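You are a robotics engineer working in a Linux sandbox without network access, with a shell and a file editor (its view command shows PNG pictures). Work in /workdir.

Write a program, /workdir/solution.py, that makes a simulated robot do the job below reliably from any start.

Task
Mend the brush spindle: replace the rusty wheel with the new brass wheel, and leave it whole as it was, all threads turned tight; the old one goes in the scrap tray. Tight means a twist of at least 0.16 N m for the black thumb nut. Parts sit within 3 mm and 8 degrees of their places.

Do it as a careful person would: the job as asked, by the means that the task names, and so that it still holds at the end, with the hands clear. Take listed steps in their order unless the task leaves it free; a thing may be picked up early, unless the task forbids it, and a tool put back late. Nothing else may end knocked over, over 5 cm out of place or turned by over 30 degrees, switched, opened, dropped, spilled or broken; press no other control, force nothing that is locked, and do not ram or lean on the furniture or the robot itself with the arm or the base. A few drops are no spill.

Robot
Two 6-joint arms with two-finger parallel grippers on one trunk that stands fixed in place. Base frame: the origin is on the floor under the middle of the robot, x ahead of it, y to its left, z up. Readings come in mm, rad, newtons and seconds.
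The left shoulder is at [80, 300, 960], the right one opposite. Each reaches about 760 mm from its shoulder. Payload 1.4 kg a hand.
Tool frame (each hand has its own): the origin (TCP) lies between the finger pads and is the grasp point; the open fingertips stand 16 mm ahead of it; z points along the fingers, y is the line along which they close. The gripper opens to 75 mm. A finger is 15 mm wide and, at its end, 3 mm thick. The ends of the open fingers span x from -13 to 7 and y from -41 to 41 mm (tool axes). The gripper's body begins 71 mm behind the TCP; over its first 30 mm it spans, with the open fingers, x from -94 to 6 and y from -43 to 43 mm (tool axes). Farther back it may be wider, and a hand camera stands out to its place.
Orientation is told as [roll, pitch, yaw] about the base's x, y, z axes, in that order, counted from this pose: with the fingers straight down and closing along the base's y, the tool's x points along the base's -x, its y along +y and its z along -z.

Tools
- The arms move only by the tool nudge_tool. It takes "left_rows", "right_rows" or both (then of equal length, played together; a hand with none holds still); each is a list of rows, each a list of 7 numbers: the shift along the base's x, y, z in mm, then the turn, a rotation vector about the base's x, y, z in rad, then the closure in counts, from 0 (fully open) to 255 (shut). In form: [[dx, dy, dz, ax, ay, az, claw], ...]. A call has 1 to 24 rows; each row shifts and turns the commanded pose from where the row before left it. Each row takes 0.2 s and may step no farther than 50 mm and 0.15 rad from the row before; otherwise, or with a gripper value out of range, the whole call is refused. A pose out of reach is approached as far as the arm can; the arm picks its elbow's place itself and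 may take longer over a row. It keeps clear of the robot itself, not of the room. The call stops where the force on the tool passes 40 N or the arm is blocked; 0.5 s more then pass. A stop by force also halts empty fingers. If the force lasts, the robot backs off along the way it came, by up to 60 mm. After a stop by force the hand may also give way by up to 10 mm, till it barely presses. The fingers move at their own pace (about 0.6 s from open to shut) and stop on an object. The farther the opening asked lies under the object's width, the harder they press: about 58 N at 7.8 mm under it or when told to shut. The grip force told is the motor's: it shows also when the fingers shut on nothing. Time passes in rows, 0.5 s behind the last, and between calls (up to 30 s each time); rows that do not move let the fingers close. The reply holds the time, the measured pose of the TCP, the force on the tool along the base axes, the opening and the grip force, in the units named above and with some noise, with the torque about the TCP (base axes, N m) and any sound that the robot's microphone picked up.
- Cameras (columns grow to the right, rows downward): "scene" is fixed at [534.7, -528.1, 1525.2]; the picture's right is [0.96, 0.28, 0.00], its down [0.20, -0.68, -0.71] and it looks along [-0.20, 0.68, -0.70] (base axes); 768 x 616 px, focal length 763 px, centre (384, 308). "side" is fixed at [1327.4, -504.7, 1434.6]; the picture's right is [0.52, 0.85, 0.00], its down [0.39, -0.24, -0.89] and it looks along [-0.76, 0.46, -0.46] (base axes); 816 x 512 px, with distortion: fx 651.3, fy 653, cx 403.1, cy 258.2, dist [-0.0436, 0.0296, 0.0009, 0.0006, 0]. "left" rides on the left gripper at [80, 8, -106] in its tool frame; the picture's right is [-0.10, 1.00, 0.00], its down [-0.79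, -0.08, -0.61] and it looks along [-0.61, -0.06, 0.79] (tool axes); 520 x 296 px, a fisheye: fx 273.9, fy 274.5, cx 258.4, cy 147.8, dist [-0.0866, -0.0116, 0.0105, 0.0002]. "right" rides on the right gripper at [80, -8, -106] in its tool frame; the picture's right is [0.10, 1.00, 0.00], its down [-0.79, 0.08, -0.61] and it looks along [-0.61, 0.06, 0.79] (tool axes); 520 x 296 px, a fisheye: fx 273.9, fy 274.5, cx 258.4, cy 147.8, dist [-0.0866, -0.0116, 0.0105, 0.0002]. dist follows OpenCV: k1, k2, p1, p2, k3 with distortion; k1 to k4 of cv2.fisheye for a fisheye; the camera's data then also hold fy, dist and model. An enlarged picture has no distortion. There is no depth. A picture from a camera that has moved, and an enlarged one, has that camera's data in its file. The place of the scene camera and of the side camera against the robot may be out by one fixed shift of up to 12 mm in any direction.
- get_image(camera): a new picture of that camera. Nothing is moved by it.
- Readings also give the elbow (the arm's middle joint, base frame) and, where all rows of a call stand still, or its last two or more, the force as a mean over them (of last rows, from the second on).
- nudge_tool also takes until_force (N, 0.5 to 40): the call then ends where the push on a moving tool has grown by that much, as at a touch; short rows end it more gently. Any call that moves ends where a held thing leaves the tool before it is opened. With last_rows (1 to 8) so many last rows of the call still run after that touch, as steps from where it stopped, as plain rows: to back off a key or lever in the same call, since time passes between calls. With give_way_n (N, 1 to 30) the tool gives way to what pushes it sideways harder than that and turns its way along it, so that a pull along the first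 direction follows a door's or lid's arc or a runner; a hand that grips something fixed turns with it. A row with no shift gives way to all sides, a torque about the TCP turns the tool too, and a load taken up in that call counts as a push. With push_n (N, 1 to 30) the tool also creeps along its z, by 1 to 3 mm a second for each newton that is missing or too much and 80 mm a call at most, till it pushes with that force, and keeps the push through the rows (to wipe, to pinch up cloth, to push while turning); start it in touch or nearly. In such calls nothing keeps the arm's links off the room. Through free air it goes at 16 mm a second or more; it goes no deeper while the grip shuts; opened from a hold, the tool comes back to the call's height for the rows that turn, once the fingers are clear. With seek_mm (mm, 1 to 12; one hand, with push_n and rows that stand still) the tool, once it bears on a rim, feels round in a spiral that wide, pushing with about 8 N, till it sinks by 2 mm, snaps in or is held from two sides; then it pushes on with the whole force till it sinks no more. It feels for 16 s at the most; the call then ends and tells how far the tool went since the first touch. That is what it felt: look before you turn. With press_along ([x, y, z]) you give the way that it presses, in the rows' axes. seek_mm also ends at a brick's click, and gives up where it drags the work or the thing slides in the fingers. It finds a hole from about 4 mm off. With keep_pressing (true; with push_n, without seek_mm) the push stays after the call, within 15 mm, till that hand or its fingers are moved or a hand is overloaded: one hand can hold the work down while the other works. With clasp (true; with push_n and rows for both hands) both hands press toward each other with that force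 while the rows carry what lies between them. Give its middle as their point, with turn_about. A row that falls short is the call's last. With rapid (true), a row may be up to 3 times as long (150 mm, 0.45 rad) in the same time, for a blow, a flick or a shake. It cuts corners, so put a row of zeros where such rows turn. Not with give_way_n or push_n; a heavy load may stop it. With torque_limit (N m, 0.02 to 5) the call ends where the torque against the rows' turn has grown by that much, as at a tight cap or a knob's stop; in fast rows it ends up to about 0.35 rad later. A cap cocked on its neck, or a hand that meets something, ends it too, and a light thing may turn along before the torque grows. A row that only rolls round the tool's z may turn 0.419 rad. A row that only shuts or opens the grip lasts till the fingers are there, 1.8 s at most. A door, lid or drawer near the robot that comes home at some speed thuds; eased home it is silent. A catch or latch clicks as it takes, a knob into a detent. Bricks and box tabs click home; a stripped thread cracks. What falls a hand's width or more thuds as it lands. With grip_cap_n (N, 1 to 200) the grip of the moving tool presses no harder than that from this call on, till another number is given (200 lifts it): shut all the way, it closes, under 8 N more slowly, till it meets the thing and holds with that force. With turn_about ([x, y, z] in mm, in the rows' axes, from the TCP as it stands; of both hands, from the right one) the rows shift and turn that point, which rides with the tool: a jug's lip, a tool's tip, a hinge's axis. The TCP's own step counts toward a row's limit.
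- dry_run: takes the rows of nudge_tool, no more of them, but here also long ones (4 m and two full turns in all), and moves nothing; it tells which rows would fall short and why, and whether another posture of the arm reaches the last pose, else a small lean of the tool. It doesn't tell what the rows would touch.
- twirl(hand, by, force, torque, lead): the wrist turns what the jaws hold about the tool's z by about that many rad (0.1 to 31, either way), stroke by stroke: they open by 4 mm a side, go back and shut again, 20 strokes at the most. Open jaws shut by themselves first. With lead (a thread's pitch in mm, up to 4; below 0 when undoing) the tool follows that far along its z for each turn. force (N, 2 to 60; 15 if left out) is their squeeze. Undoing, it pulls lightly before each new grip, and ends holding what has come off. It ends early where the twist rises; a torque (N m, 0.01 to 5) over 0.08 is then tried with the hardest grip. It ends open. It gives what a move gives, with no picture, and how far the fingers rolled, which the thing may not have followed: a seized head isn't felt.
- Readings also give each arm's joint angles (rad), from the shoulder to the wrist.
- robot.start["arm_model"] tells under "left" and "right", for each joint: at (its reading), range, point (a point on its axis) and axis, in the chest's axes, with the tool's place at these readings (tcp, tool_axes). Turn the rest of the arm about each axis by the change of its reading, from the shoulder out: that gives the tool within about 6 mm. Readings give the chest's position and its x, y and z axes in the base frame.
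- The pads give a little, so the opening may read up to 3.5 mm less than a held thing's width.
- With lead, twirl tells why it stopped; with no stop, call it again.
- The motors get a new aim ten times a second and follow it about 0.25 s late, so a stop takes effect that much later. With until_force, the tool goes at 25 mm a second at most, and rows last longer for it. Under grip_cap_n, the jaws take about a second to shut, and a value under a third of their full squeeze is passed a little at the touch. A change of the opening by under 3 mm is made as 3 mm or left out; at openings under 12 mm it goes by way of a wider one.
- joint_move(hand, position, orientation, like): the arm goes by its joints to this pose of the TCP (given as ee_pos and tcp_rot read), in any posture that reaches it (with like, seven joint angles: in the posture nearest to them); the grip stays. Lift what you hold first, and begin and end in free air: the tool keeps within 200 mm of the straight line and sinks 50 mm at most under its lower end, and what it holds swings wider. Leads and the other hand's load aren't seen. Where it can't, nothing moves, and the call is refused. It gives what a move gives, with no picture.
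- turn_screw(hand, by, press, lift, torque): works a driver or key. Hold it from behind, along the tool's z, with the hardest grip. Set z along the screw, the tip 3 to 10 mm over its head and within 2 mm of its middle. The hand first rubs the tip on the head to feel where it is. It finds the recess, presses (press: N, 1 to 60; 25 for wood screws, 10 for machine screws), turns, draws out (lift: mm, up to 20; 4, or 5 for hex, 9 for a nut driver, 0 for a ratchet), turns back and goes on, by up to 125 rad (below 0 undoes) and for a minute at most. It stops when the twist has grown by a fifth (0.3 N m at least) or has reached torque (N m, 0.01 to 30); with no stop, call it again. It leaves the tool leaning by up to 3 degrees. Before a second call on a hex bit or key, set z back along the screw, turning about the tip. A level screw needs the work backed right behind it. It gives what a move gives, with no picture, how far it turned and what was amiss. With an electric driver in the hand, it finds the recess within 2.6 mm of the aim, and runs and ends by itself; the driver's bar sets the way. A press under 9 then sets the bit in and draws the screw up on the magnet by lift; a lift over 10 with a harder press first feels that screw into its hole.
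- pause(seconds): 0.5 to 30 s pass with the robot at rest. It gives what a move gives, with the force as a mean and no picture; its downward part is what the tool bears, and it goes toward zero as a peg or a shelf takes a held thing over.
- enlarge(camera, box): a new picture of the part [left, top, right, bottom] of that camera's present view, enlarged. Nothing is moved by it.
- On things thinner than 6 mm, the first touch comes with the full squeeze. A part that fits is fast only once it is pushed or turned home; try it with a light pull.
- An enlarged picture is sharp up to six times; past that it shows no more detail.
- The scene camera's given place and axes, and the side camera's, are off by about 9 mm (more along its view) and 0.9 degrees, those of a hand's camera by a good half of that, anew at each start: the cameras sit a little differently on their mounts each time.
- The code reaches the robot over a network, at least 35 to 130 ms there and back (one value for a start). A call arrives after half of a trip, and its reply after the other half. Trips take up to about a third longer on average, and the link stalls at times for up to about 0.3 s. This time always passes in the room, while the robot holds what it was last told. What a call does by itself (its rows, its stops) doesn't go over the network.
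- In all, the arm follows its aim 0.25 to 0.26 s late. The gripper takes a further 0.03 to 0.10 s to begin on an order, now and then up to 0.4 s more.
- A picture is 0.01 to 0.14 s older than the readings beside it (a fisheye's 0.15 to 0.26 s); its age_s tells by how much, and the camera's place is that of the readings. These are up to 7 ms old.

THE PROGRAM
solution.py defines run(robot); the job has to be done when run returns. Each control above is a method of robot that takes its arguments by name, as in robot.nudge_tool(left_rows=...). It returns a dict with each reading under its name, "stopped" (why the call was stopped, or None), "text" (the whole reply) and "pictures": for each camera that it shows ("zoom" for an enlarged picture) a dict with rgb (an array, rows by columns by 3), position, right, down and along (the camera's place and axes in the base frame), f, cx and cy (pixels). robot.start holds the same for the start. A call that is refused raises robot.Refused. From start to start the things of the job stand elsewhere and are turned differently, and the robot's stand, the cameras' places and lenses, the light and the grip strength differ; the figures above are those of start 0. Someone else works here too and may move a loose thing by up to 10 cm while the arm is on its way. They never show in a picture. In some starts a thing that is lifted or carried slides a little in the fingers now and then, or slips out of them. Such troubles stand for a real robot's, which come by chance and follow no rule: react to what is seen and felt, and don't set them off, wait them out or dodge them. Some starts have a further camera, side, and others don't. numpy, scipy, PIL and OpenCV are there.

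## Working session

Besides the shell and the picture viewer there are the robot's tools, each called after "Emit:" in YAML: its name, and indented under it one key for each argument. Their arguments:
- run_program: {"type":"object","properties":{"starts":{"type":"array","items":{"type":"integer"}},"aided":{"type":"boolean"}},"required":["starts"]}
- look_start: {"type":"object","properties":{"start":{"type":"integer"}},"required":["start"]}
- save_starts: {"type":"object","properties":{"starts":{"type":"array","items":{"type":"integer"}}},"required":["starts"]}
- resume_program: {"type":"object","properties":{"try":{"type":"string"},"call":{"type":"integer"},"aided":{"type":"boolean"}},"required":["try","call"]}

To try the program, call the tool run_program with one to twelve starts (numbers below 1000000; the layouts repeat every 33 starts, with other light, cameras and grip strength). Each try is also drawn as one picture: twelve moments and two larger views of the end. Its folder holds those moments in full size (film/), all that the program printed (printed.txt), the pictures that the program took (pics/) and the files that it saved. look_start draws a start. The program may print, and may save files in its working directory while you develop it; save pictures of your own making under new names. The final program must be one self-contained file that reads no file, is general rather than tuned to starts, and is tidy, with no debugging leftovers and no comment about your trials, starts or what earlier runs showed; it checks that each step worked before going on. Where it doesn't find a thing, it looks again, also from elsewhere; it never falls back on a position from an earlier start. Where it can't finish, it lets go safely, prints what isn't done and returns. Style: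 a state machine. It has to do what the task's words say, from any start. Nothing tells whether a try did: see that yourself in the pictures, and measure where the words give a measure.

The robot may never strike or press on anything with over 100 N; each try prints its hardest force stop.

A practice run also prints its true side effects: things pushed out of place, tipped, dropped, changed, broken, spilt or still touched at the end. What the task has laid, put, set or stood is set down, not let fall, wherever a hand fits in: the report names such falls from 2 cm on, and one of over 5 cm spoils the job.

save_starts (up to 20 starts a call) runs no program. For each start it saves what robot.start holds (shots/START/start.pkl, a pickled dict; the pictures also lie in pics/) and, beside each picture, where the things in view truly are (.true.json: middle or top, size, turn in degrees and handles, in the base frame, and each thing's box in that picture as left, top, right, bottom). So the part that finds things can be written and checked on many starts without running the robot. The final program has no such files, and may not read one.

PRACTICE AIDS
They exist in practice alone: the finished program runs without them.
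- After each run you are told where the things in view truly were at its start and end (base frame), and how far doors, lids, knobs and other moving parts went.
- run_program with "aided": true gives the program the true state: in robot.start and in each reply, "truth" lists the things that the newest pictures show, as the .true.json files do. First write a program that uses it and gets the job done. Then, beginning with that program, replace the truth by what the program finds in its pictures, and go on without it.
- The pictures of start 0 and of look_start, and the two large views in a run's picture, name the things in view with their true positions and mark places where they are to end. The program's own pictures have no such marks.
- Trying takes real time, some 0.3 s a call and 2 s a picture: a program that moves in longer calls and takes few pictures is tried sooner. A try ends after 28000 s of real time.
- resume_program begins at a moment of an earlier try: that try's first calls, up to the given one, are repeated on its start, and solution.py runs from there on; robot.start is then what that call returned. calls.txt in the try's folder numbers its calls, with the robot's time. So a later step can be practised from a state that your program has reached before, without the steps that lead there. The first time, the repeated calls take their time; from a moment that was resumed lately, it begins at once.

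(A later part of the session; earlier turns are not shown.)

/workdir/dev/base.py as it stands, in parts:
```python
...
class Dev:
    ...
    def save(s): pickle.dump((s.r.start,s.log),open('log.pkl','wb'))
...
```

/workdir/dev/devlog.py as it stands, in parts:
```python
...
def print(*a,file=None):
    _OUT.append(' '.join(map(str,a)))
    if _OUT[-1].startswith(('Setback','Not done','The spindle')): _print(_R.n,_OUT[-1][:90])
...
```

```bash
cd /workdir/runs; for s in 116 118 121; do echo == $s; grep -n -i "left the tool\|stopped\|joint_move" 031_start$s/calls.txt | head -5; done; head -3 031_start116/calls.txt; ls 031_start116/film
python3 - <<'E'
from PIL import Image, ImageDraw
import glob
im=Image.new('RGB',(1600,900))
for k,s in enumerate(range(112,124)):
    fs=sorted(f for f in glob.glob(f'/workdir/runs/031_start{s}/pics/*_zoom.png'))
    a=Image.open(fs[-1]).convert('RGB'); a.thumbnail((220,300)); im.paste(a,(k%4*400,k//4*300))
    f=Image.open(f'/workdir/runs/031_start{s}/film.png').convert('RGB').crop((960+60,400,1280-20,600)); f.thumbnail((180,300)); im.paste(f,(k%4*400+220,k//4*300+60))
    ImageDraw.Draw(im).text((k%4*400+4,k//4*300+4),str(s),fill=(255,255,0))
im.save('/tmp/ends.png')
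E
```

```text
== 116
583:583 616.1 s joint_move
== 118
465:465 546.7 s joint_move
== 121
671:671 683.7 s joint_move
1 3.0 s nudge_tool
2 3.0 s get_image
3 3.1 s enlarge
00_0s.png
01_37s.png
02_82s.png
03_107s.png
04_156s.png
05_224s.png
06_316s.png
07_433s.png
08_594s.png
09_696s.png
10_820s.png
11_950s.png
```

View /tmp/ends.png

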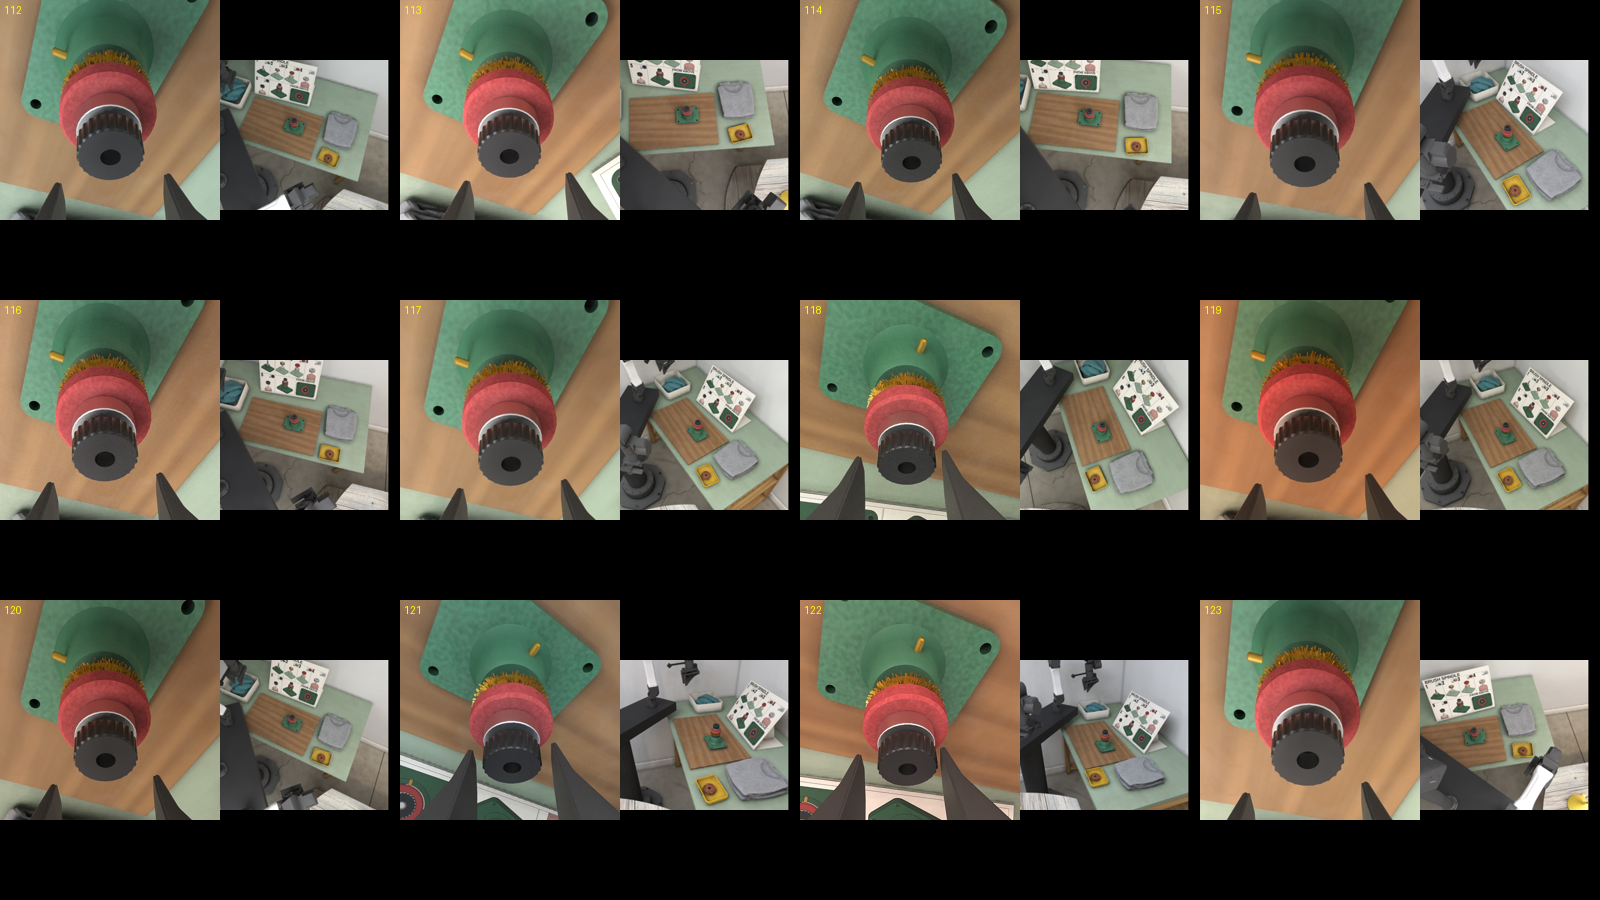

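```bash
cd /workdir/runs; python3 - <<'E'
from PIL import Image, ImageDraw
import glob,os
im=Image.new('RGB',(1560,720))
for r,(s,n) in enumerate(((116,583),(118,465),(121,671))):
    calls=[l.split() for l in open(f'031_start{s}/calls.txt')]
    pc=[int(c[0]) for c in calls if c[3] in('enlarge','get_image')]
    fs=sorted((f for f in glob.glob(f'031_start{s}/pics/*.png') if not os.path.basename(f).startswith('000')),key=lambda f:int(os.path.basename(f).split('_')[0]))
    print(s,len(pc),len(fs))
    k=next(i for i,c in enumerate(pc) if c>n)
    for j,i in enumerate(range(k-2,k+4)):
        a=Image.open(fs[i]).convert('RGB'); a.thumbnail((260,240)); im.paste(a,(j*260,r*240)); ImageDraw.Draw(im).text((j*260+4,r*240+4),f'{s} call {pc[i]}',fill=(255,255,0))
im.save('/tmp/slips.png')
E
```

```text
116 107 107
118 117 117
121 111 111
```

View /tmp/slips.png

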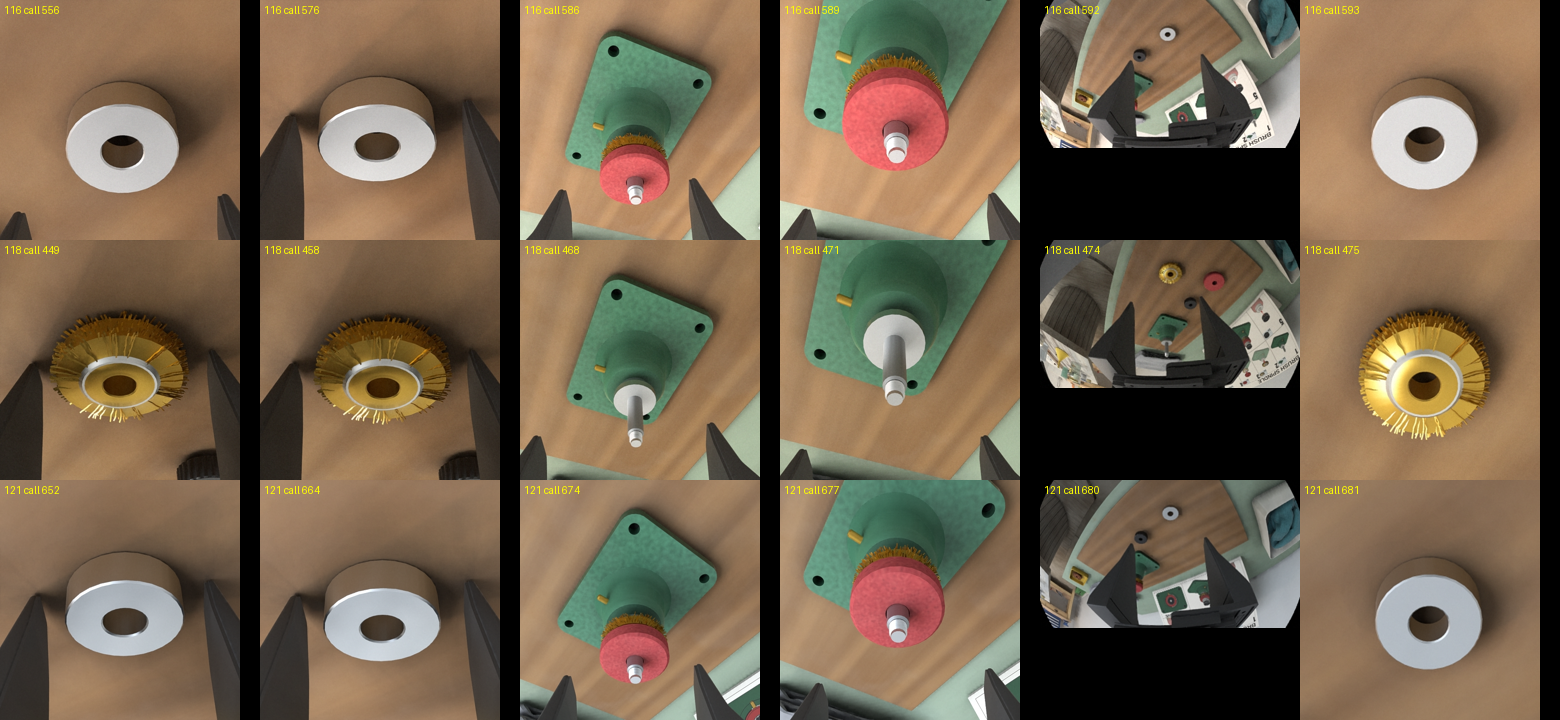

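Emit:
run_program:
  starts: [103,124,125,126,127,128,129,130,131,132,133,134]

```text
start 103: the program ran to its end; ended at 914 s after 825 calls; force stops 0; side effects: none; picture: runs/032_start103/film.png
truly, at the start (base frame, mm): brass wheel middle [435.0, 366.0, 756.0], turned -26.0 degrees; red scouring wheel middle [516.0, 226.0, 832.0], turned -45.0 degrees; silver clamp flange middle [516.0, 226.0, 845.0], turned -45.0 degrees; black thumb nut middle [516.0, 226.0, 860.0], turned -45.0 degrees; rusty wheel middle [516.0, 226.0, 818.0], turned -45.0 degrees; scrap tray top [631.0, -83.0, 744.0], turned -32.0 degrees; funnel middle [509.0, -509.0, 872.0], turned -5.0 degrees; dark hardboard middle [435.0, 272.0, 744.0], turned -45.0 degrees; green brush spindle middle [516.0, 226.0, 804.0], turned -45.0 degrees; scrap tray middle [631.0, -83.0, 751.0], turned -32.0 degrees; waste jar middle [686.0, -573.0, 884.0], turned -55.0 degrees; lid middle [686.0, -573.0, 954.0], turned -55.0 degrees
truly, at the end (base frame, mm): brass wheel middle [515.0, 226.0, 818.0], turned -46.0 degrees; red scouring wheel middle [515.0, 226.0, 832.0], turned -46.0 degrees; silver clamp flange middle [515.0, 226.0, 845.0], turned -45.0 degrees; black thumb nut middle [515.0, 227.0, 860.0], turned 72.0 degrees; rusty wheel middle [626.0, -88.0, 751.0], turned -85.0 degrees; scrap tray top [631.0, -83.0, 744.0], turned -32.0 degrees; teal t-shirt middle [233.0, 676.0, 779.0], its own corners (two of the hem, then the upper outer ends) [[282.0, 665.0, 745.0], [228.0, 667.0, 745.0], [172.0, 777.0, 745.0], [238.0, 723.0, 745.0]], the middle of its top edge [226.0, 713.0, 802.0], 16% lying open; white wash basket middle [219.0, 679.0, 777.0], turned -45.0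 degrees; funnel middle [509.0, -509.0, 872.0], turned -5.0 degrees; dark hardboard middle [435.0, 272.0, 744.0], turned -45.0 degrees; brush spindle leaflet middle [608.0, 537.0, 873.0], turned -37.0 degrees
The spindle is mended and the rusty wheel lies in the scrap tray.

start 124: the program ran to its end; ended at 987 s after 884 calls; force stops 0; side effects: none; picture: runs/032_start124/film.png
truly, at the start (base frame, mm): brass wheel middle [290.0, 223.0, 756.0], turned 59.0 degrees; red scouring wheel middle [481.0, 120.0, 832.0], turned -45.0 degrees; silver clamp flange middle [481.0, 120.0, 845.0], turned -45.0 degrees; black thumb nut middle [481.0, 120.0, 860.0], turned -45.0 degrees; rusty wheel middle [481.0, 120.0, 818.0], turned -45.0 degrees; scrap tray top [567.0, -159.0, 744.0], turned -44.0 degrees; dark hardboard middle [400.0, 166.0, 744.0], turned -45.0 degrees; green brush spindle middle [481.0, 120.0, 804.0], turned -45.0 degrees; brush spindle leaflet middle [639.0, 399.0, 873.0], turned -42.0 degrees; scrap tray middle [567.0, -159.0, 751.0], turned -44.0 degrees; teal t-shirt middle [198.0, 570.0, 779.0], its own corners (two of the hem, then the upper outer ends) [[246.0, 559.0, 745.0], [192.0, 561.0, 745.0], [137.0, 670.0, 745.0], [202.0, 617.0, 745.0]], the middle of its top edge [190.0, 607.0, 802.0], 16% lying open
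truly, at the end (base frame, mm): brass wheel middle [481.0, 119.0, 818.0], turned 76.0 degrees; red scouring wheel middle [482.0, 120.0, 832.0], turned -45.0 degrees; silver clamp flange middle [481.0, 119.0, 845.0], turned -44.0 degrees; black thumb nut middle [482.0, 119.0, 860.0], turned 83.0 degrees; rusty wheel middle [563.0, -162.0, 751.0], turned -97.0 degrees; scrap tray top [567.0, -159.0, 744.0], turned -44.0 degrees; teal t-shirt middle [198.0, 570.0, 779.0], its own corners (two of the hem, then the upper outer ends) [[246.0, 559.0, 745.0], [192.0, 561.0, 745.0], [137.0, 670.0, 745.0], [202.0, 617.0, 745.0]], the middle of its top edge [190.0, 607.0, 802.0], 16% lying open; white wash basket middle [184.0, 573.0, 777.0], turned -45.0 degrees; funnel middle [474.0, -615.0, 872.0], turned -5.0 degrees; scrap tray middle [567.0, -159.0, 751.0], turned -44.0 degrees
The spindle is mended and the rusty wheel lies in the scrap tray.

start 125: the program ran to its end; ended at 972 s after 828 calls; force stops 0; side effects: none; picture: runs/032_start125/film.png
truly, at the start (base frame, mm): brass wheel middle [315.0, 195.0, 756.0], turned -110.0 degrees; red scouring wheel middle [445.0, 156.0, 832.0], turned -45.0 degrees; silver clamp flange middle [445.0, 156.0, 845.0], turned -45.0 degrees; black thumb nut middle [445.0, 156.0, 860.0], turned -45.0 degrees; rusty wheel middle [445.0, 156.0, 818.0], turned -45.0 degrees; scrap tray top [557.0, -153.0, 744.0], turned -49.0 degrees; dark hardboard middle [364.0, 202.0, 744.0], turned -45.0 degrees; green brush spindle middle [445.0, 156.0, 804.0], turned -45.0 degrees; brush spindle leaflet middle [563.0, 424.0, 873.0], turned -44.0 degrees; scrap tray middle [557.0, -153.0, 751.0], turned -49.0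 degrees
truly, at the end (base frame, mm): brass wheel middle [446.0, 156.0, 818.0], turned -108.0 degrees; red scouring wheel middle [446.0, 156.0, 832.0], turned -44.0 degrees; silver clamp flange middle [446.0, 156.0, 845.0], turned -44.0 degrees; black thumb nut middle [446.0, 156.0, 860.0], turned 83.0 degrees; rusty wheel middle [551.0, -156.0, 751.0], turned -89.0 degrees; scrap tray top [557.0, -153.0, 744.0], turned -49.0 degrees; teal t-shirt middle [162.0, 605.0, 779.0], its own corners (two of the hem, then the upper outer ends) [[211.0, 595.0, 745.0], [157.0, 596.0, 745.0], [101.0, 706.0, 745.0], [167.0, 652.0, 745.0]], the middle of its top edge [155.0, 643.0, 802.0], 16% lying open; white wash basket middle [148.0, 608.0, 777.0], turned -45.0 degrees; funnel middle [439.0, -580.0, 872.0], turned -5.0 degrees; brush spindle leaflet middle [563.0, 424.0, 873.0], turned -44.0 degrees; dark hardboard middle [364.0, 202.0, 744.0], turned -45.0 degrees; scrap tray middle [557.0, -153.0, 751.0], turned -49.0 degrees
The spindle is mended and the rusty wheel lies in the scrap tray.

start 126: the program ran to its end; ended at 950 s after 855 calls; force stops 0; side effects: none; picture: runs/032_start126/film.png
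truly, at the start (base frame, mm): brass wheel middle [434.0, 252.0, 756.0], turned -64.0 degrees; red scouring wheel middle [516.0, 156.0, 832.0], turned -45.0 degrees; silver clamp flange middle [516.0, 156.0, 845.0], turned -45.0 degrees; black thumb nut middle [516.0, 156.0, 860.0], turned -45.0 degrees; rusty wheel middle [516.0, 156.0, 818.0], turned -45.0 degrees; scrap tray top [630.0, -148.0, 744.0], turned -51.0 degrees; dark hardboard middle [435.0, 202.0, 744.0], turned -45.0 degrees; green brush spindle middle [516.0, 156.0, 804.0], turned -45.0 degrees; brush spindle leaflet middle [672.0, 399.0, 873.0], turned -48.0 degrees; teal t-shirt middle [233.0, 605.0, 779.0], its own corners (two of the hem, then the upper outer ends) [[281.0, 595.0, 745.0], [227.0, 596.0, 745.0], [172.0, 706.0, 745.0], [237.0, 652.0, 745.0]], the middle of its top edge [225.0, 643.0, 802.0], 16% lying open
truly, at the end (base frame, mm): brass wheel middle [517.0, 155.0, 818.0], turned -76.0 degrees; red scouring wheel middle [517.0, 155.0, 832.0], turned -46.0 degrees; silver clamp flange middle [517.0, 155.0, 845.0], turned -48.0 degrees; black thumb nut middle [517.0, 155.0, 860.0], turned 83.0 degrees; rusty wheel middle [626.0, -148.0, 751.0], turned -85.0 degrees; scrap tray top [630.0, -148.0, 744.0], turned -51.0 degrees; teal t-shirt middle [233.0, 605.0, 779.0], its own corners (two of the hem, then the upper outer ends) [[281.0, 595.0, 745.0], [227.0, 596.0, 745.0], [172.0, 706.0, 745.0], [237.0, 652.0, 745.0]], the middle of its top edge [225.0, 643.0, 802.0], 16% lying open; white wash basket middle [219.0, 608.0, 777.0], turned -45.0 degrees; funnel middle [509.0, -580.0, 872.0], turned -5.0 degrees; dark hardboard middle [435.0, 202.0, 744.0], turned -45.0 degrees
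The spindle is mended and the rusty wheel lies in the scrap tray.

start 127: the program ran to its end; ended at 940 s after 825 calls; force stops 0; side effects: none; picture: runs/032_start127/film.png
truly, at the start (base frame, mm): brass wheel middle [471.0, 310.0, 756.0], turned 72.0 degrees; red scouring wheel middle [516.0, 156.0, 832.0], turned -45.0 degrees; silver clamp flange middle [516.0, 156.0, 845.0], turned -45.0 degrees; black thumb nut middle [516.0, 156.0, 860.0], turned -45.0 degrees; rusty wheel middle [516.0, 156.0, 818.0], turned -45.0 degrees; scrap tray top [597.0, -135.0, 744.0], turned -45.0 degrees; dark hardboard middle [435.0, 202.0, 744.0], turned -45.0 degrees; green brush spindle middle [516.0, 156.0, 804.0], turned -45.0 degrees; scrap tray middle [597.0, -135.0, 751.0], turned -45.0 degrees; brush spindle leaflet middle [684.0, 384.0, 873.0], turned -45.0 degrees; teal t-shirt middle [233.0, 605.0, 779.0], its own corners (two of the hem, then the upper outer ends) [[282.0, 595.0, 745.0], [228.0, 596.0, 745.0], [172.0, 706.0, 745.0], [238.0, 652.0, 745.0]], the middle of its top edge [226.0, 643.0, 802.0], 16% lying open
truly, at the end (base frame, mm): brass wheel middle [515.0, 156.0, 818.0], turned 46.0 degrees; red scouring wheel middle [515.0, 156.0, 832.0], turned -54.0 degrees; silver clamp flange middle [515.0, 156.0, 845.0], turned -157.0 degrees; black thumb nut middle [515.0, 156.0, 860.0], turned 82.0 degrees; rusty wheel middle [589.0, -140.0, 751.0], turned -84.0 degrees; scrap tray top [597.0, -135.0, 744.0], turned -45.0 degrees; teal t-shirt middle [233.0, 605.0, 779.0], its own corners (two of the hem, then the upper outer ends) [[282.0, 595.0, 745.0], [228.0, 596.0, 745.0], [172.0, 706.0, 745.0], [238.0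, 652.0, 745.0]], the middle of its top edge [226.0, 643.0, 802.0], 16% lying open; white wash basket middle [219.0, 608.0, 777.0], turned -45.0 degrees; funnel middle [509.0, -580.0, 872.0], turned -5.0 degrees; scrap tray middle [597.0, -135.0, 751.0], turned -45.0 degrees; dark hardboard middle [434.0, 202.0, 744.0], turned -45.0 degrees
The spindle is mended and the rusty wheel lies in the scrap tray.

start 128: the program ran to its end; ended at 948 s after 858 calls; force stops 0; side effects: none; picture: runs/032_start128/film.png
truly, at the start (base frame, mm): brass wheel middle [283.0, 253.0, 756.0], turned 125.0 degrees; red scouring wheel middle [481.0, 191.0, 832.0], turned -45.0 degrees; silver clamp flange middle [481.0, 191.0, 845.0], turned -45.0 degrees; black thumb nut middle [481.0, 191.0, 860.0], turned -45.0 degrees; rusty wheel middle [481.0, 191.0, 818.0], turned -45.0 degrees; scrap tray top [576.0, -114.0, 744.0], turned -43.0 degrees; dark hardboard middle [399.0, 237.0, 744.0], turned -45.0 degrees; green brush spindle middle [481.0, 191.0, 804.0], turned -45.0 degrees; scrap tray middle [576.0, -114.0, 751.0], turned -43.0 degrees; brush spindle leaflet middle [601.0, 503.0, 873.0], turned -45.0 degrees
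truly, at the end (base frame, mm): brass wheel middle [481.0, 191.0, 818.0], turned 144.0 degrees; red scouring wheel middle [481.0, 191.0, 832.0], turned -46.0 degrees; silver clamp flange middle [481.0, 191.0, 845.0], turned -45.0 degrees; black thumb nut middle [481.0, 191.0, 860.0], turned 79.0 degrees; rusty wheel middle [568.0, -118.0, 751.0], turned -87.0 degrees; scrap tray top [576.0, -114.0, 744.0], turned -43.0 degrees; teal t-shirt middle [198.0, 641.0, 779.0], its own corners (two of the hem, then the upper outer ends) [[246.0, 630.0, 745.0], [192.0, 632.0, 745.0], [136.0, 741.0, 745.0], [202.0, 688.0, 745.0]], the middle of its top edge [190.0, 678.0, 802.0], 16% lying open; white wash basket middle [184.0, 644.0, 777.0], turned -45.0 degrees; funnel middle [474.0, -544.0, 872.0], turned -5.0 degrees; dark hardboard middle [400.0, 237.0, 744.0], turned -45.0 degrees; brush spindle leaflet middle [601.0, 503.0, 873.0], turned -45.0 degrees; scrap tray middle [576.0, -114.0, 751.0], turned -43.0 degrees
The spindle is mended and the rusty wheel lies in the scrap tray.

start 129: the program ran to its end; ended at 944 s after 840 calls; force stops 0; side effects: none; picture: runs/032_start129/film.png
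truly, at the start (base frame, mm): brass wheel middle [429.0, 341.0, 756.0], turned -127.0 degrees; red scouring wheel middle [516.0, 226.0, 832.0], turned -45.0 degrees; silver clamp flange middle [516.0, 226.0, 845.0], turned -45.0 degrees; black thumb nut middle [516.0, 226.0, 860.0], turned -45.0 degrees; rusty wheel middle [516.0, 226.0, 818.0], turned -45.0 degrees; scrap tray top [625.0, -103.0, 744.0], turned -45.0 degrees; dark hardboard middle [435.0, 272.0, 744.0], turned -45.0 degrees; green brush spindle middle [516.0, 226.0, 804.0], turned -45.0 degrees; brush spindle leaflet middle [650.0, 518.0, 873.0], turned -43.0 degrees; teal t-shirt middle [233.0, 676.0, 779.0], its own corners (two of the hem, then the upper outer ends) [[282.0, 665.0, 745.0], [228.0, 667.0, 745.0], [172.0, 777.0, 745.0], [238.0, 723.0, 745.0]], the middle of its top edge [226.0, 713.0, 802.0], 16% lying open; scrap tray middle [625.0, -103.0, 751.0], turned -45.0 degrees
truly, at the end (base frame, mm): brass wheel middle [517.0, 228.0, 818.0], turned -144.0 degrees; red scouring wheel middle [517.0, 228.0, 832.0], turned -46.0 degrees; silver clamp flange middle [517.0, 228.0, 845.0], turned -47.0 degrees; black thumb nut middle [517.0, 228.0, 860.0], turned 71.0 degrees; rusty wheel middle [621.0, -105.0, 751.0], turned -85.0 degrees; scrap tray top [625.0, -103.0, 744.0], turned -45.0 degrees; teal t-shirt middle [233.0, 676.0, 779.0], its own corners (two of the hem, then the upper outer ends) [[282.0, 665.0, 745.0], [228.0, 667.0, 745.0], [172.0, 777.0, 745.0], [238.0, 723.0, 745.0]], the middle of its top edge [226.0, 713.0, 802.0], 16% lying open; white wash basket middle [219.0, 679.0, 777.0], turned -45.0 degrees; funnel middle [509.0, -509.0, 872.0], turned -5.0 degrees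; dark hardboard middle [435.0, 272.0, 744.0], turned -45.0 degrees
The spindle is mended and the rusty wheel lies in the scrap tray.

start 130: the program ran to its end; ended at 1017 s after 899 calls; force stops 0; side effects: none; picture: runs/032_start130/film.png
truly, at the start (base frame, mm): brass wheel middle [382.0, 354.0, 756.0], turned -167.0 degrees; red scouring wheel middle [481.0, 191.0, 832.0], turned -45.0 degrees; silver clamp flange middle [481.0, 191.0, 845.0], turned -45.0 degrees; black thumb nut middle [481.0, 191.0, 860.0], turned -45.0 degrees; rusty wheel middle [481.0, 191.0, 818.0], turned -45.0 degrees; scrap tray top [603.0, -129.0, 744.0], turned -40.0 degrees; dark hardboard middle [400.0, 237.0, 744.0], turned -45.0 degrees; green brush spindle middle [481.0, 191.0, 804.0], turned -45.0 degrees; brush spindle leaflet middle [626.0, 462.0, 873.0], turned -39.0 degrees; scrap tray middle [603.0, -129.0, 751.0], turned -40.0 degrees; teal t-shirt middle [198.0, 641.0, 779.0], its own corners (two of the hem, then the upper outer ends) [[246.0, 630.0, 745.0], [192.0, 632.0, 745.0], [137.0, 741.0, 745.0], [202.0, 688.0, 745.0]], the middle of its top edge [190.0, 678.0, 802.0], 16% lying open
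truly, at the end (base frame, mm): brass wheel middle [481.0, 191.0, 818.0], turned 171.0 degrees; red scouring wheel middle [481.0, 191.0, 832.0], turned -46.0 degrees; silver clamp flange middle [481.0, 191.0, 845.0], turned -45.0 degrees; black thumb nut middle [481.0, 191.0, 860.0], turned 71.0 degrees; rusty wheel middle [598.0, -135.0, 751.0], turned -90.0 degrees; scrap tray top [603.0, -129.0, 744.0], turned -40.0 degrees; teal t-shirt middle [198.0, 641.0, 779.0], its own corners (two of the hem, then the upper outer ends) [[246.0, 630.0, 745.0], [192.0, 632.0, 745.0], [137.0, 741.0, 745.0], [202.0, 688.0, 745.0]], the middle of its top edge [190.0, 678.0, 802.0], 16% lying open; white wash basket middle [184.0, 643.0, 777.0], turned -45.0 degrees; funnel middle [474.0, -544.0, 872.0], turned -5.0 degrees; dark hardboard middle [400.0, 237.0, 744.0], turned -45.0 degrees
Setback: the left arm stopped short: stopped in row 6 (left hand): the held thing left the tool; the commanded pose is now the measured one
The spindle is mended and the rusty wheel lies in the scrap tray.

start 131: the program ran to its end; ended at 955 s after 858 calls; force stops 0; side effects: none; picture: runs/032_start131/film.png
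truly, at the start (base frame, mm): brass wheel middle [341.0, 306.0, 756.0], turned 73.0 degrees; red scouring wheel middle [516.0, 156.0, 832.0], turned -45.0 degrees; silver clamp flange middle [516.0, 156.0, 845.0], turned -45.0 degrees; black thumb nut middle [516.0, 156.0, 860.0], turned -45.0 degrees; rusty wheel middle [516.0, 156.0, 818.0], turned -45.0 degrees; scrap tray top [616.0, -148.0, 744.0], turned -43.0 degrees; dark hardboard middle [435.0, 202.0, 744.0], turned -45.0 degrees; green brush spindle middle [516.0, 156.0, 804.0], turned -45.0 degrees; brush spindle leaflet middle [638.0, 452.0, 873.0], turned -53.0 degrees; teal t-shirt middle [233.0, 605.0, 779.0], its own corners (two of the hem, then the upper outer ends) [[281.0, 595.0, 745.0], [227.0, 596.0, 745.0], [172.0, 706.0, 745.0], [237.0, 652.0, 745.0]], the middle of its top edge [225.0, 643.0, 802.0], 16% lying open; white wash basket middle [219.0, 608.0, 777.0], turned -45.0 degrees; scrap tray middle [616.0, -148.0, 751.0], turned -43.0 degrees
truly, at the end (base frame, mm): brass wheel middle [517.0, 156.0, 818.0], turned 54.0 degrees; red scouring wheel middle [517.0, 156.0, 832.0], turned -41.0 degrees; silver clamp flange middle [517.0, 156.0, 845.0], turned -19.0 degrees; black thumb nut middle [517.0, 156.0, 860.0], turned 83.0 degrees; rusty wheel middle [612.0, -151.0, 751.0], turned -86.0 degrees; scrap tray top [616.0, -148.0, 744.0], turned -43.0 degrees; teal t-shirt middle [233.0, 605.0, 779.0], its own corners (two of the hem, then the upper outer ends) [[281.0, 595.0, 745.0], [227.0, 596.0, 745.0], [172.0, 706.0, 745.0], [237.0, 652.0, 745.0]], the middle of its top edge [225.0, 643.0, 802.0], 16% lying open; white wash basket middle [219.0, 608.0, 777.0], turned -45.0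 degrees; funnel middle [509.0, -580.0, 872.0], turned -5.0 degrees; scrap tray middle [616.0, -148.0, 751.0], turned -43.0 degrees; dark hardboard middle [435.0, 202.0, 744.0], turned -45.0 degrees
The spindle is mended and the rusty wheel lies in the scrap tray.

start 132: the program ran to its end; ended at 979 s after 838 calls; force stops 0; side effects: none; picture: runs/032_start132/film.png
truly, at the start (base frame, mm): brass wheel middle [326.0, 192.0, 756.0], turned -11.0 degrees; red scouring wheel middle [445.0, 226.0, 832.0], turned -45.0 degrees; silver clamp flange middle [445.0, 226.0, 845.0], turned -45.0 degrees; black thumb nut middle [445.0, 226.0, 860.0], turned -45.0 degrees; rusty wheel middle [445.0, 226.0, 818.0], turned -45.0 degrees; scrap tray top [547.0, -78.0, 744.0], turned -44.0 degrees; dark hardboard middle [364.0, 272.0, 744.0], turned -45.0 degrees; green brush spindle middle [445.0, 226.0, 804.0], turned -45.0 degrees; scrap tray middle [547.0, -78.0, 751.0], turned -44.0 degrees; brush spindle leaflet middle [518.0, 545.0, 873.0], turned -47.0 degrees
truly, at the end (base frame, mm): brass wheel middle [446.0, 226.0, 818.0], turned 0.0 degrees; red scouring wheel middle [446.0, 226.0, 832.0], turned -50.0 degrees; silver clamp flange middle [446.0, 226.0, 845.0], turned -55.0 degrees; black thumb nut middle [446.0, 226.0, 860.0], turned 68.0 degrees; rusty wheel middle [542.0, -85.0, 751.0], turned -88.0 degrees; scrap tray top [547.0, -78.0, 744.0], turned -44.0 degrees; teal t-shirt middle [163.0, 676.0, 779.0], its own corners (two of the hem, then the upper outer ends) [[211.0, 665.0, 745.0], [157.0, 667.0, 745.0], [101.0, 777.0, 745.0], [167.0, 723.0, 745.0]], the middle of its top edge [155.0, 713.0, 802.0], 16%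 lying open; funnel middle [438.0, -509.0, 872.0], turned -5.0 degrees; white wash basket middle [148.0, 679.0, 777.0], turned -45.0 degrees; dark hardboard middle [364.0, 272.0, 744.0], turned -45.0 degrees; brush spindle leaflet middle [518.0, 545.0, 873.0], turned -47.0 degrees; green brush spindle middle [446.0, 226.0, 804.0], turned -45.0 degrees; scrap tray middle [547.0, -78.0, 751.0], turned -44.0 degrees; lid middle [615.0, -573.0, 954.0], turned -55.0 degrees; waste jar middle [615.0, -573.0, 884.0], turned -55.0 degrees
The spindle is mended and the rusty wheel lies in the scrap tray.

start 133: the program ran to its end; ended at 1055 s after 911 calls; force stops 0; side effects: none; picture: runs/032_start133/film.png
truly, at the start (base frame, mm): brass wheel middle [303.0, 335.0, 756.0], turned -100.0 degrees; red scouring wheel middle [445.0, 156.0, 832.0], turned -45.0 degrees; silver clamp flange middle [445.0, 156.0, 845.0], turned -45.0 degrees; black thumb nut middle [445.0, 156.0, 860.0], turned -45.0 degrees; rusty wheel middle [445.0, 156.0, 818.0], turned -45.0 degrees; scrap tray top [559.0, -150.0, 744.0], turned -36.0 degrees; dark hardboard middle [364.0, 202.0, 744.0], turned -45.0 degrees; green brush spindle middle [445.0, 156.0, 804.0], turned -45.0 degrees; brush spindle leaflet middle [584.0, 413.0, 873.0], turned -52.0 degrees; scrap tray middle [559.0, -150.0, 751.0], turned -36.0 degrees; teal t-shirt middle [163.0, 605.0, 779.0], its own corners (two of the hem, then the upper outer ends) [[211.0, 595.0, 745.0], [157.0, 596.0, 745.0], [101.0, 706.0, 745.0], [167.0, 652.0, 745.0]], the middle of its top edge [155.0, 643.0, 802.0], 16% lying open; white wash basket middle [148.0, 608.0, 777.0], turned -45.0 degrees
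truly, at the end (base frame, mm): brass wheel middle [445.0, 156.0, 818.0], turned -128.0 degrees; red scouring wheel middle [445.0, 155.0, 832.0], turned -44.0 degrees; silver clamp flange middle [445.0, 155.0, 845.0], turned -46.0 degrees; black thumb nut middle [445.0, 155.0, 860.0], turned 84.0 degrees; rusty wheel middle [557.0, -157.0, 751.0], turned -89.0 degrees; scrap tray top [560.0, -153.0, 744.0], turned -36.0 degrees; teal t-shirt middle [163.0, 605.0, 779.0], its own corners (two of the hem, then the upper outer ends) [[211.0, 595.0, 745.0], [157.0, 596.0, 745.0], [101.0, 706.0, 745.0], [167.0, 652.0, 745.0]], the middle of its top edge [155.0, 643.0, 802.0], 16% lying open; white wash basket middle [148.0, 608.0, 777.0], turned -45.0 degrees; funnel middle [438.0, -580.0, 872.0], turned -5.0 degrees; scrap tray middle [560.0, -153.0, 751.0], turned -36.0 degrees; dark hardboard middle [364.0, 201.0, 744.0], turned -45.0 degrees; brush spindle leaflet middle [584.0, 413.0, 873.0], turned -52.0 degrees
Setback: the red wheel has slid in the fingers
The spindle is mended and the rusty wheel lies in the scrap tray.

start 134: the program ran to its end; ended at 990 s after 897 calls; force stops 0; side effects: none; picture: runs/032_start134/film.png
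truly, at the start (base frame, mm): brass wheel middle [322.0, 307.0, 756.0], turned -94.0 degrees; red scouring wheel middle [516.0, 156.0, 832.0], turned -45.0 degrees; silver clamp flange middle [516.0, 156.0, 845.0], turned -45.0 degrees; black thumb nut middle [516.0, 156.0, 860.0], turned -45.0 degrees; rusty wheel middle [516.0, 156.0, 818.0], turned -45.0 degrees; scrap tray top [605.0, -129.0, 744.0], turned -53.0 degrees; dark hardboard middle [435.0, 202.0, 744.0], turned -45.0 degrees; green brush spindle middle [516.0, 156.0, 804.0], turned -45.0 degrees; teal t-shirt middle [233.0, 605.0, 779.0], its own corners (two of the hem, then the upper outer ends) [[282.0, 595.0, 745.0], [228.0, 596.0, 745.0], [172.0, 706.0, 745.0], [238.0, 652.0, 745.0]], the middle of its top edge [226.0, 643.0, 802.0], 16% lying open; scrap tray middle [605.0, -129.0, 751.0], turned -53.0 degrees; brush spindle leaflet middle [639.0, 455.0, 873.0], turned -34.0 degrees; white wash basket middle [219.0, 608.0, 777.0], turned -45.0 degrees
truly, at the end (base frame, mm): brass wheel middle [517.0, 155.0, 818.0], turned -114.0 degrees; red scouring wheel middle [517.0, 155.0, 832.0], turned -45.0 degrees; silver clamp flange middle [517.0, 155.0, 845.0], turned -51.0 degrees; black thumb nut middle [517.0, 155.0, 860.0], turned 83.0 degrees; rusty wheel middle [598.0, -133.0, 751.0], turned -86.0 degrees; scrap tray top [605.0, -129.0, 744.0], turned -53.0 degrees; teal t-shirt middle [233.0, 605.0, 779.0], its own corners (two of the hem, then the upper outer ends) [[282.0, 595.0, 745.0], [228.0, 596.0, 745.0], [172.0, 706.0, 745.0], [238.0, 652.0, 745.0]], the middle of its top edge [226.0, 643.0, 802.0], 16% lying open; white wash basket middle [219.0, 608.0, 777.0], turned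 -45.0 degrees; funnel middle [509.0, -580.0, 872.0], turned -5.0 degrees; scrap tray middle [605.0, -129.0, 751.0], turned -53.0 degrees; dark hardboard middle [435.0, 201.0, 744.0], turned -45.0 degrees
Setback: the left arm stopped short: stopped in row 15 (left hand): the held thing left the tool; the commanded pose is now the measured one
The spindle is mended and the rusty wheel lies in the scrap tray.
```

```bash
cd /workdir; cmp solution.py runs/032_start134/solution.py && cmp solution.py runs/031_start112/solution.py && echo same; grep -n "open(\|truth\|pickle\|trace\|import " solution.py; grep -n "#" solution.py | grep -v -- "----"
python3 - <<'E'
from PIL import Image, ImageDraw
import glob,os
im=Image.new('RGB',(1600,1140))
key=lambda f:int(os.path.basename(f).split('_')[0])
for k,s in enumerate([103]+list(range(124,135))):
    fs=sorted(glob.glob(f'/workdir/runs/032_start{s}/pics/*_zoom.png'),key=key)
    a=Image.open(fs[-1]).convert('RGB'); a.thumbnail((220,220)); im.paste(a,(k%4*400,k//4*230))
    f=Image.open(f'/workdir/runs/032_start{s}/film.png').convert('RGB').crop((1020,400,1260,600)); f.thumbnail((180,300)); im.paste(f,(k%4*400+220,k//4*230+30))
    ImageDraw.Draw(im).text((k%4*400+4,k//4*230+4),str(s),fill=(255,255,0))
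for r,s in enumerate((130,134)):
    calls=[l.split() for l in open(f'runs/032_start{s}/calls.txt')]
    n=next(int(c[0]) for c in calls if c[3]=='joint_move')
    pc=[int(c[0]) for c in calls if c[3] in('enlarge','get_image')]
    fs=sorted((f for f in glob.glob(f'runs/032_start{s}/pics/*.png') if key(f)),key=key)
    k=next(i for i,c in enumerate(pc) if c>n)
    for j,i in enumerate(range(k-2,k+4)):
        a=Image.open(fs[i]).convert('RGB'); a.thumbnail((260,220)); im.paste(a,(j*260,695+r*222)); ImageDraw.Draw(im).text((j*260+4,699+r*222),f'{s} call {pc[i]}',fill=(255,255,0))
im.save('/tmp/ends.png')
E
```

```text
same
9:import contextlib
10:import functools
11:import itertools
13:import cv2
14:import numpy as np
15:from scipy import ndimage
16:from scipy.optimize import least_squares
17:from scipy.spatial.transform import Rotation
401:# Hues as View.hues gives them, less the hue of the board's wood.
439:# How many of a bore's 48 edge points show where it is partly, and where it is wholly seen.
541:# A finger's outline as the hand camera sees it; y counts from its pad.
545:# A finger's sections: z, how far it reaches toward -x, its thickness.
827:# Past SEEING_TILT the hand camera sees what lies between the fingers nearly edge-on.
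829:# Heights of the fingertips over the bench; and how far under it a command runs before the touch is felt.
832:# Turn from the heading, slant of the sight line, height of the fingertips.
835:# Turn from the heading to the spindle, distance from the shoulder.
1215:        self.regrip = False  # the load is to be set down and taken anew
1216:        self.redo = False  # the topmost part is to come off and go on anew
1217:        self.briefed = True  # the working hand knows what the other has seen
```

View /tmp/ends.png

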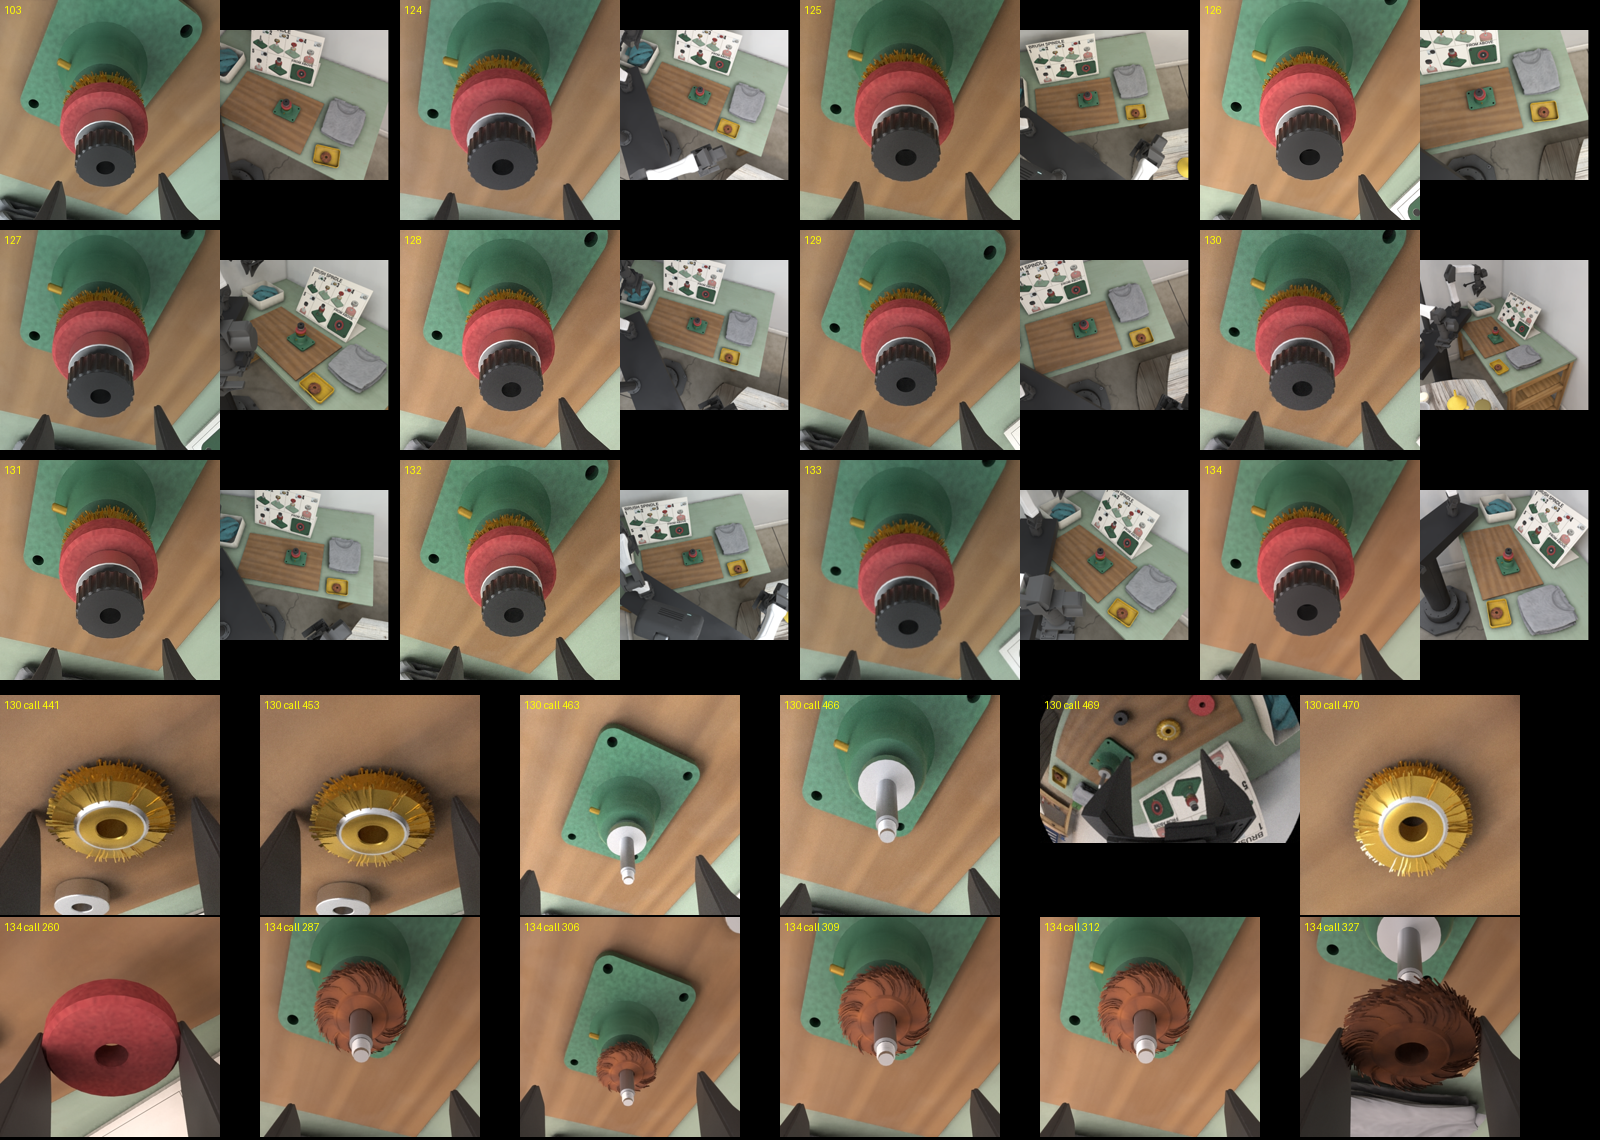

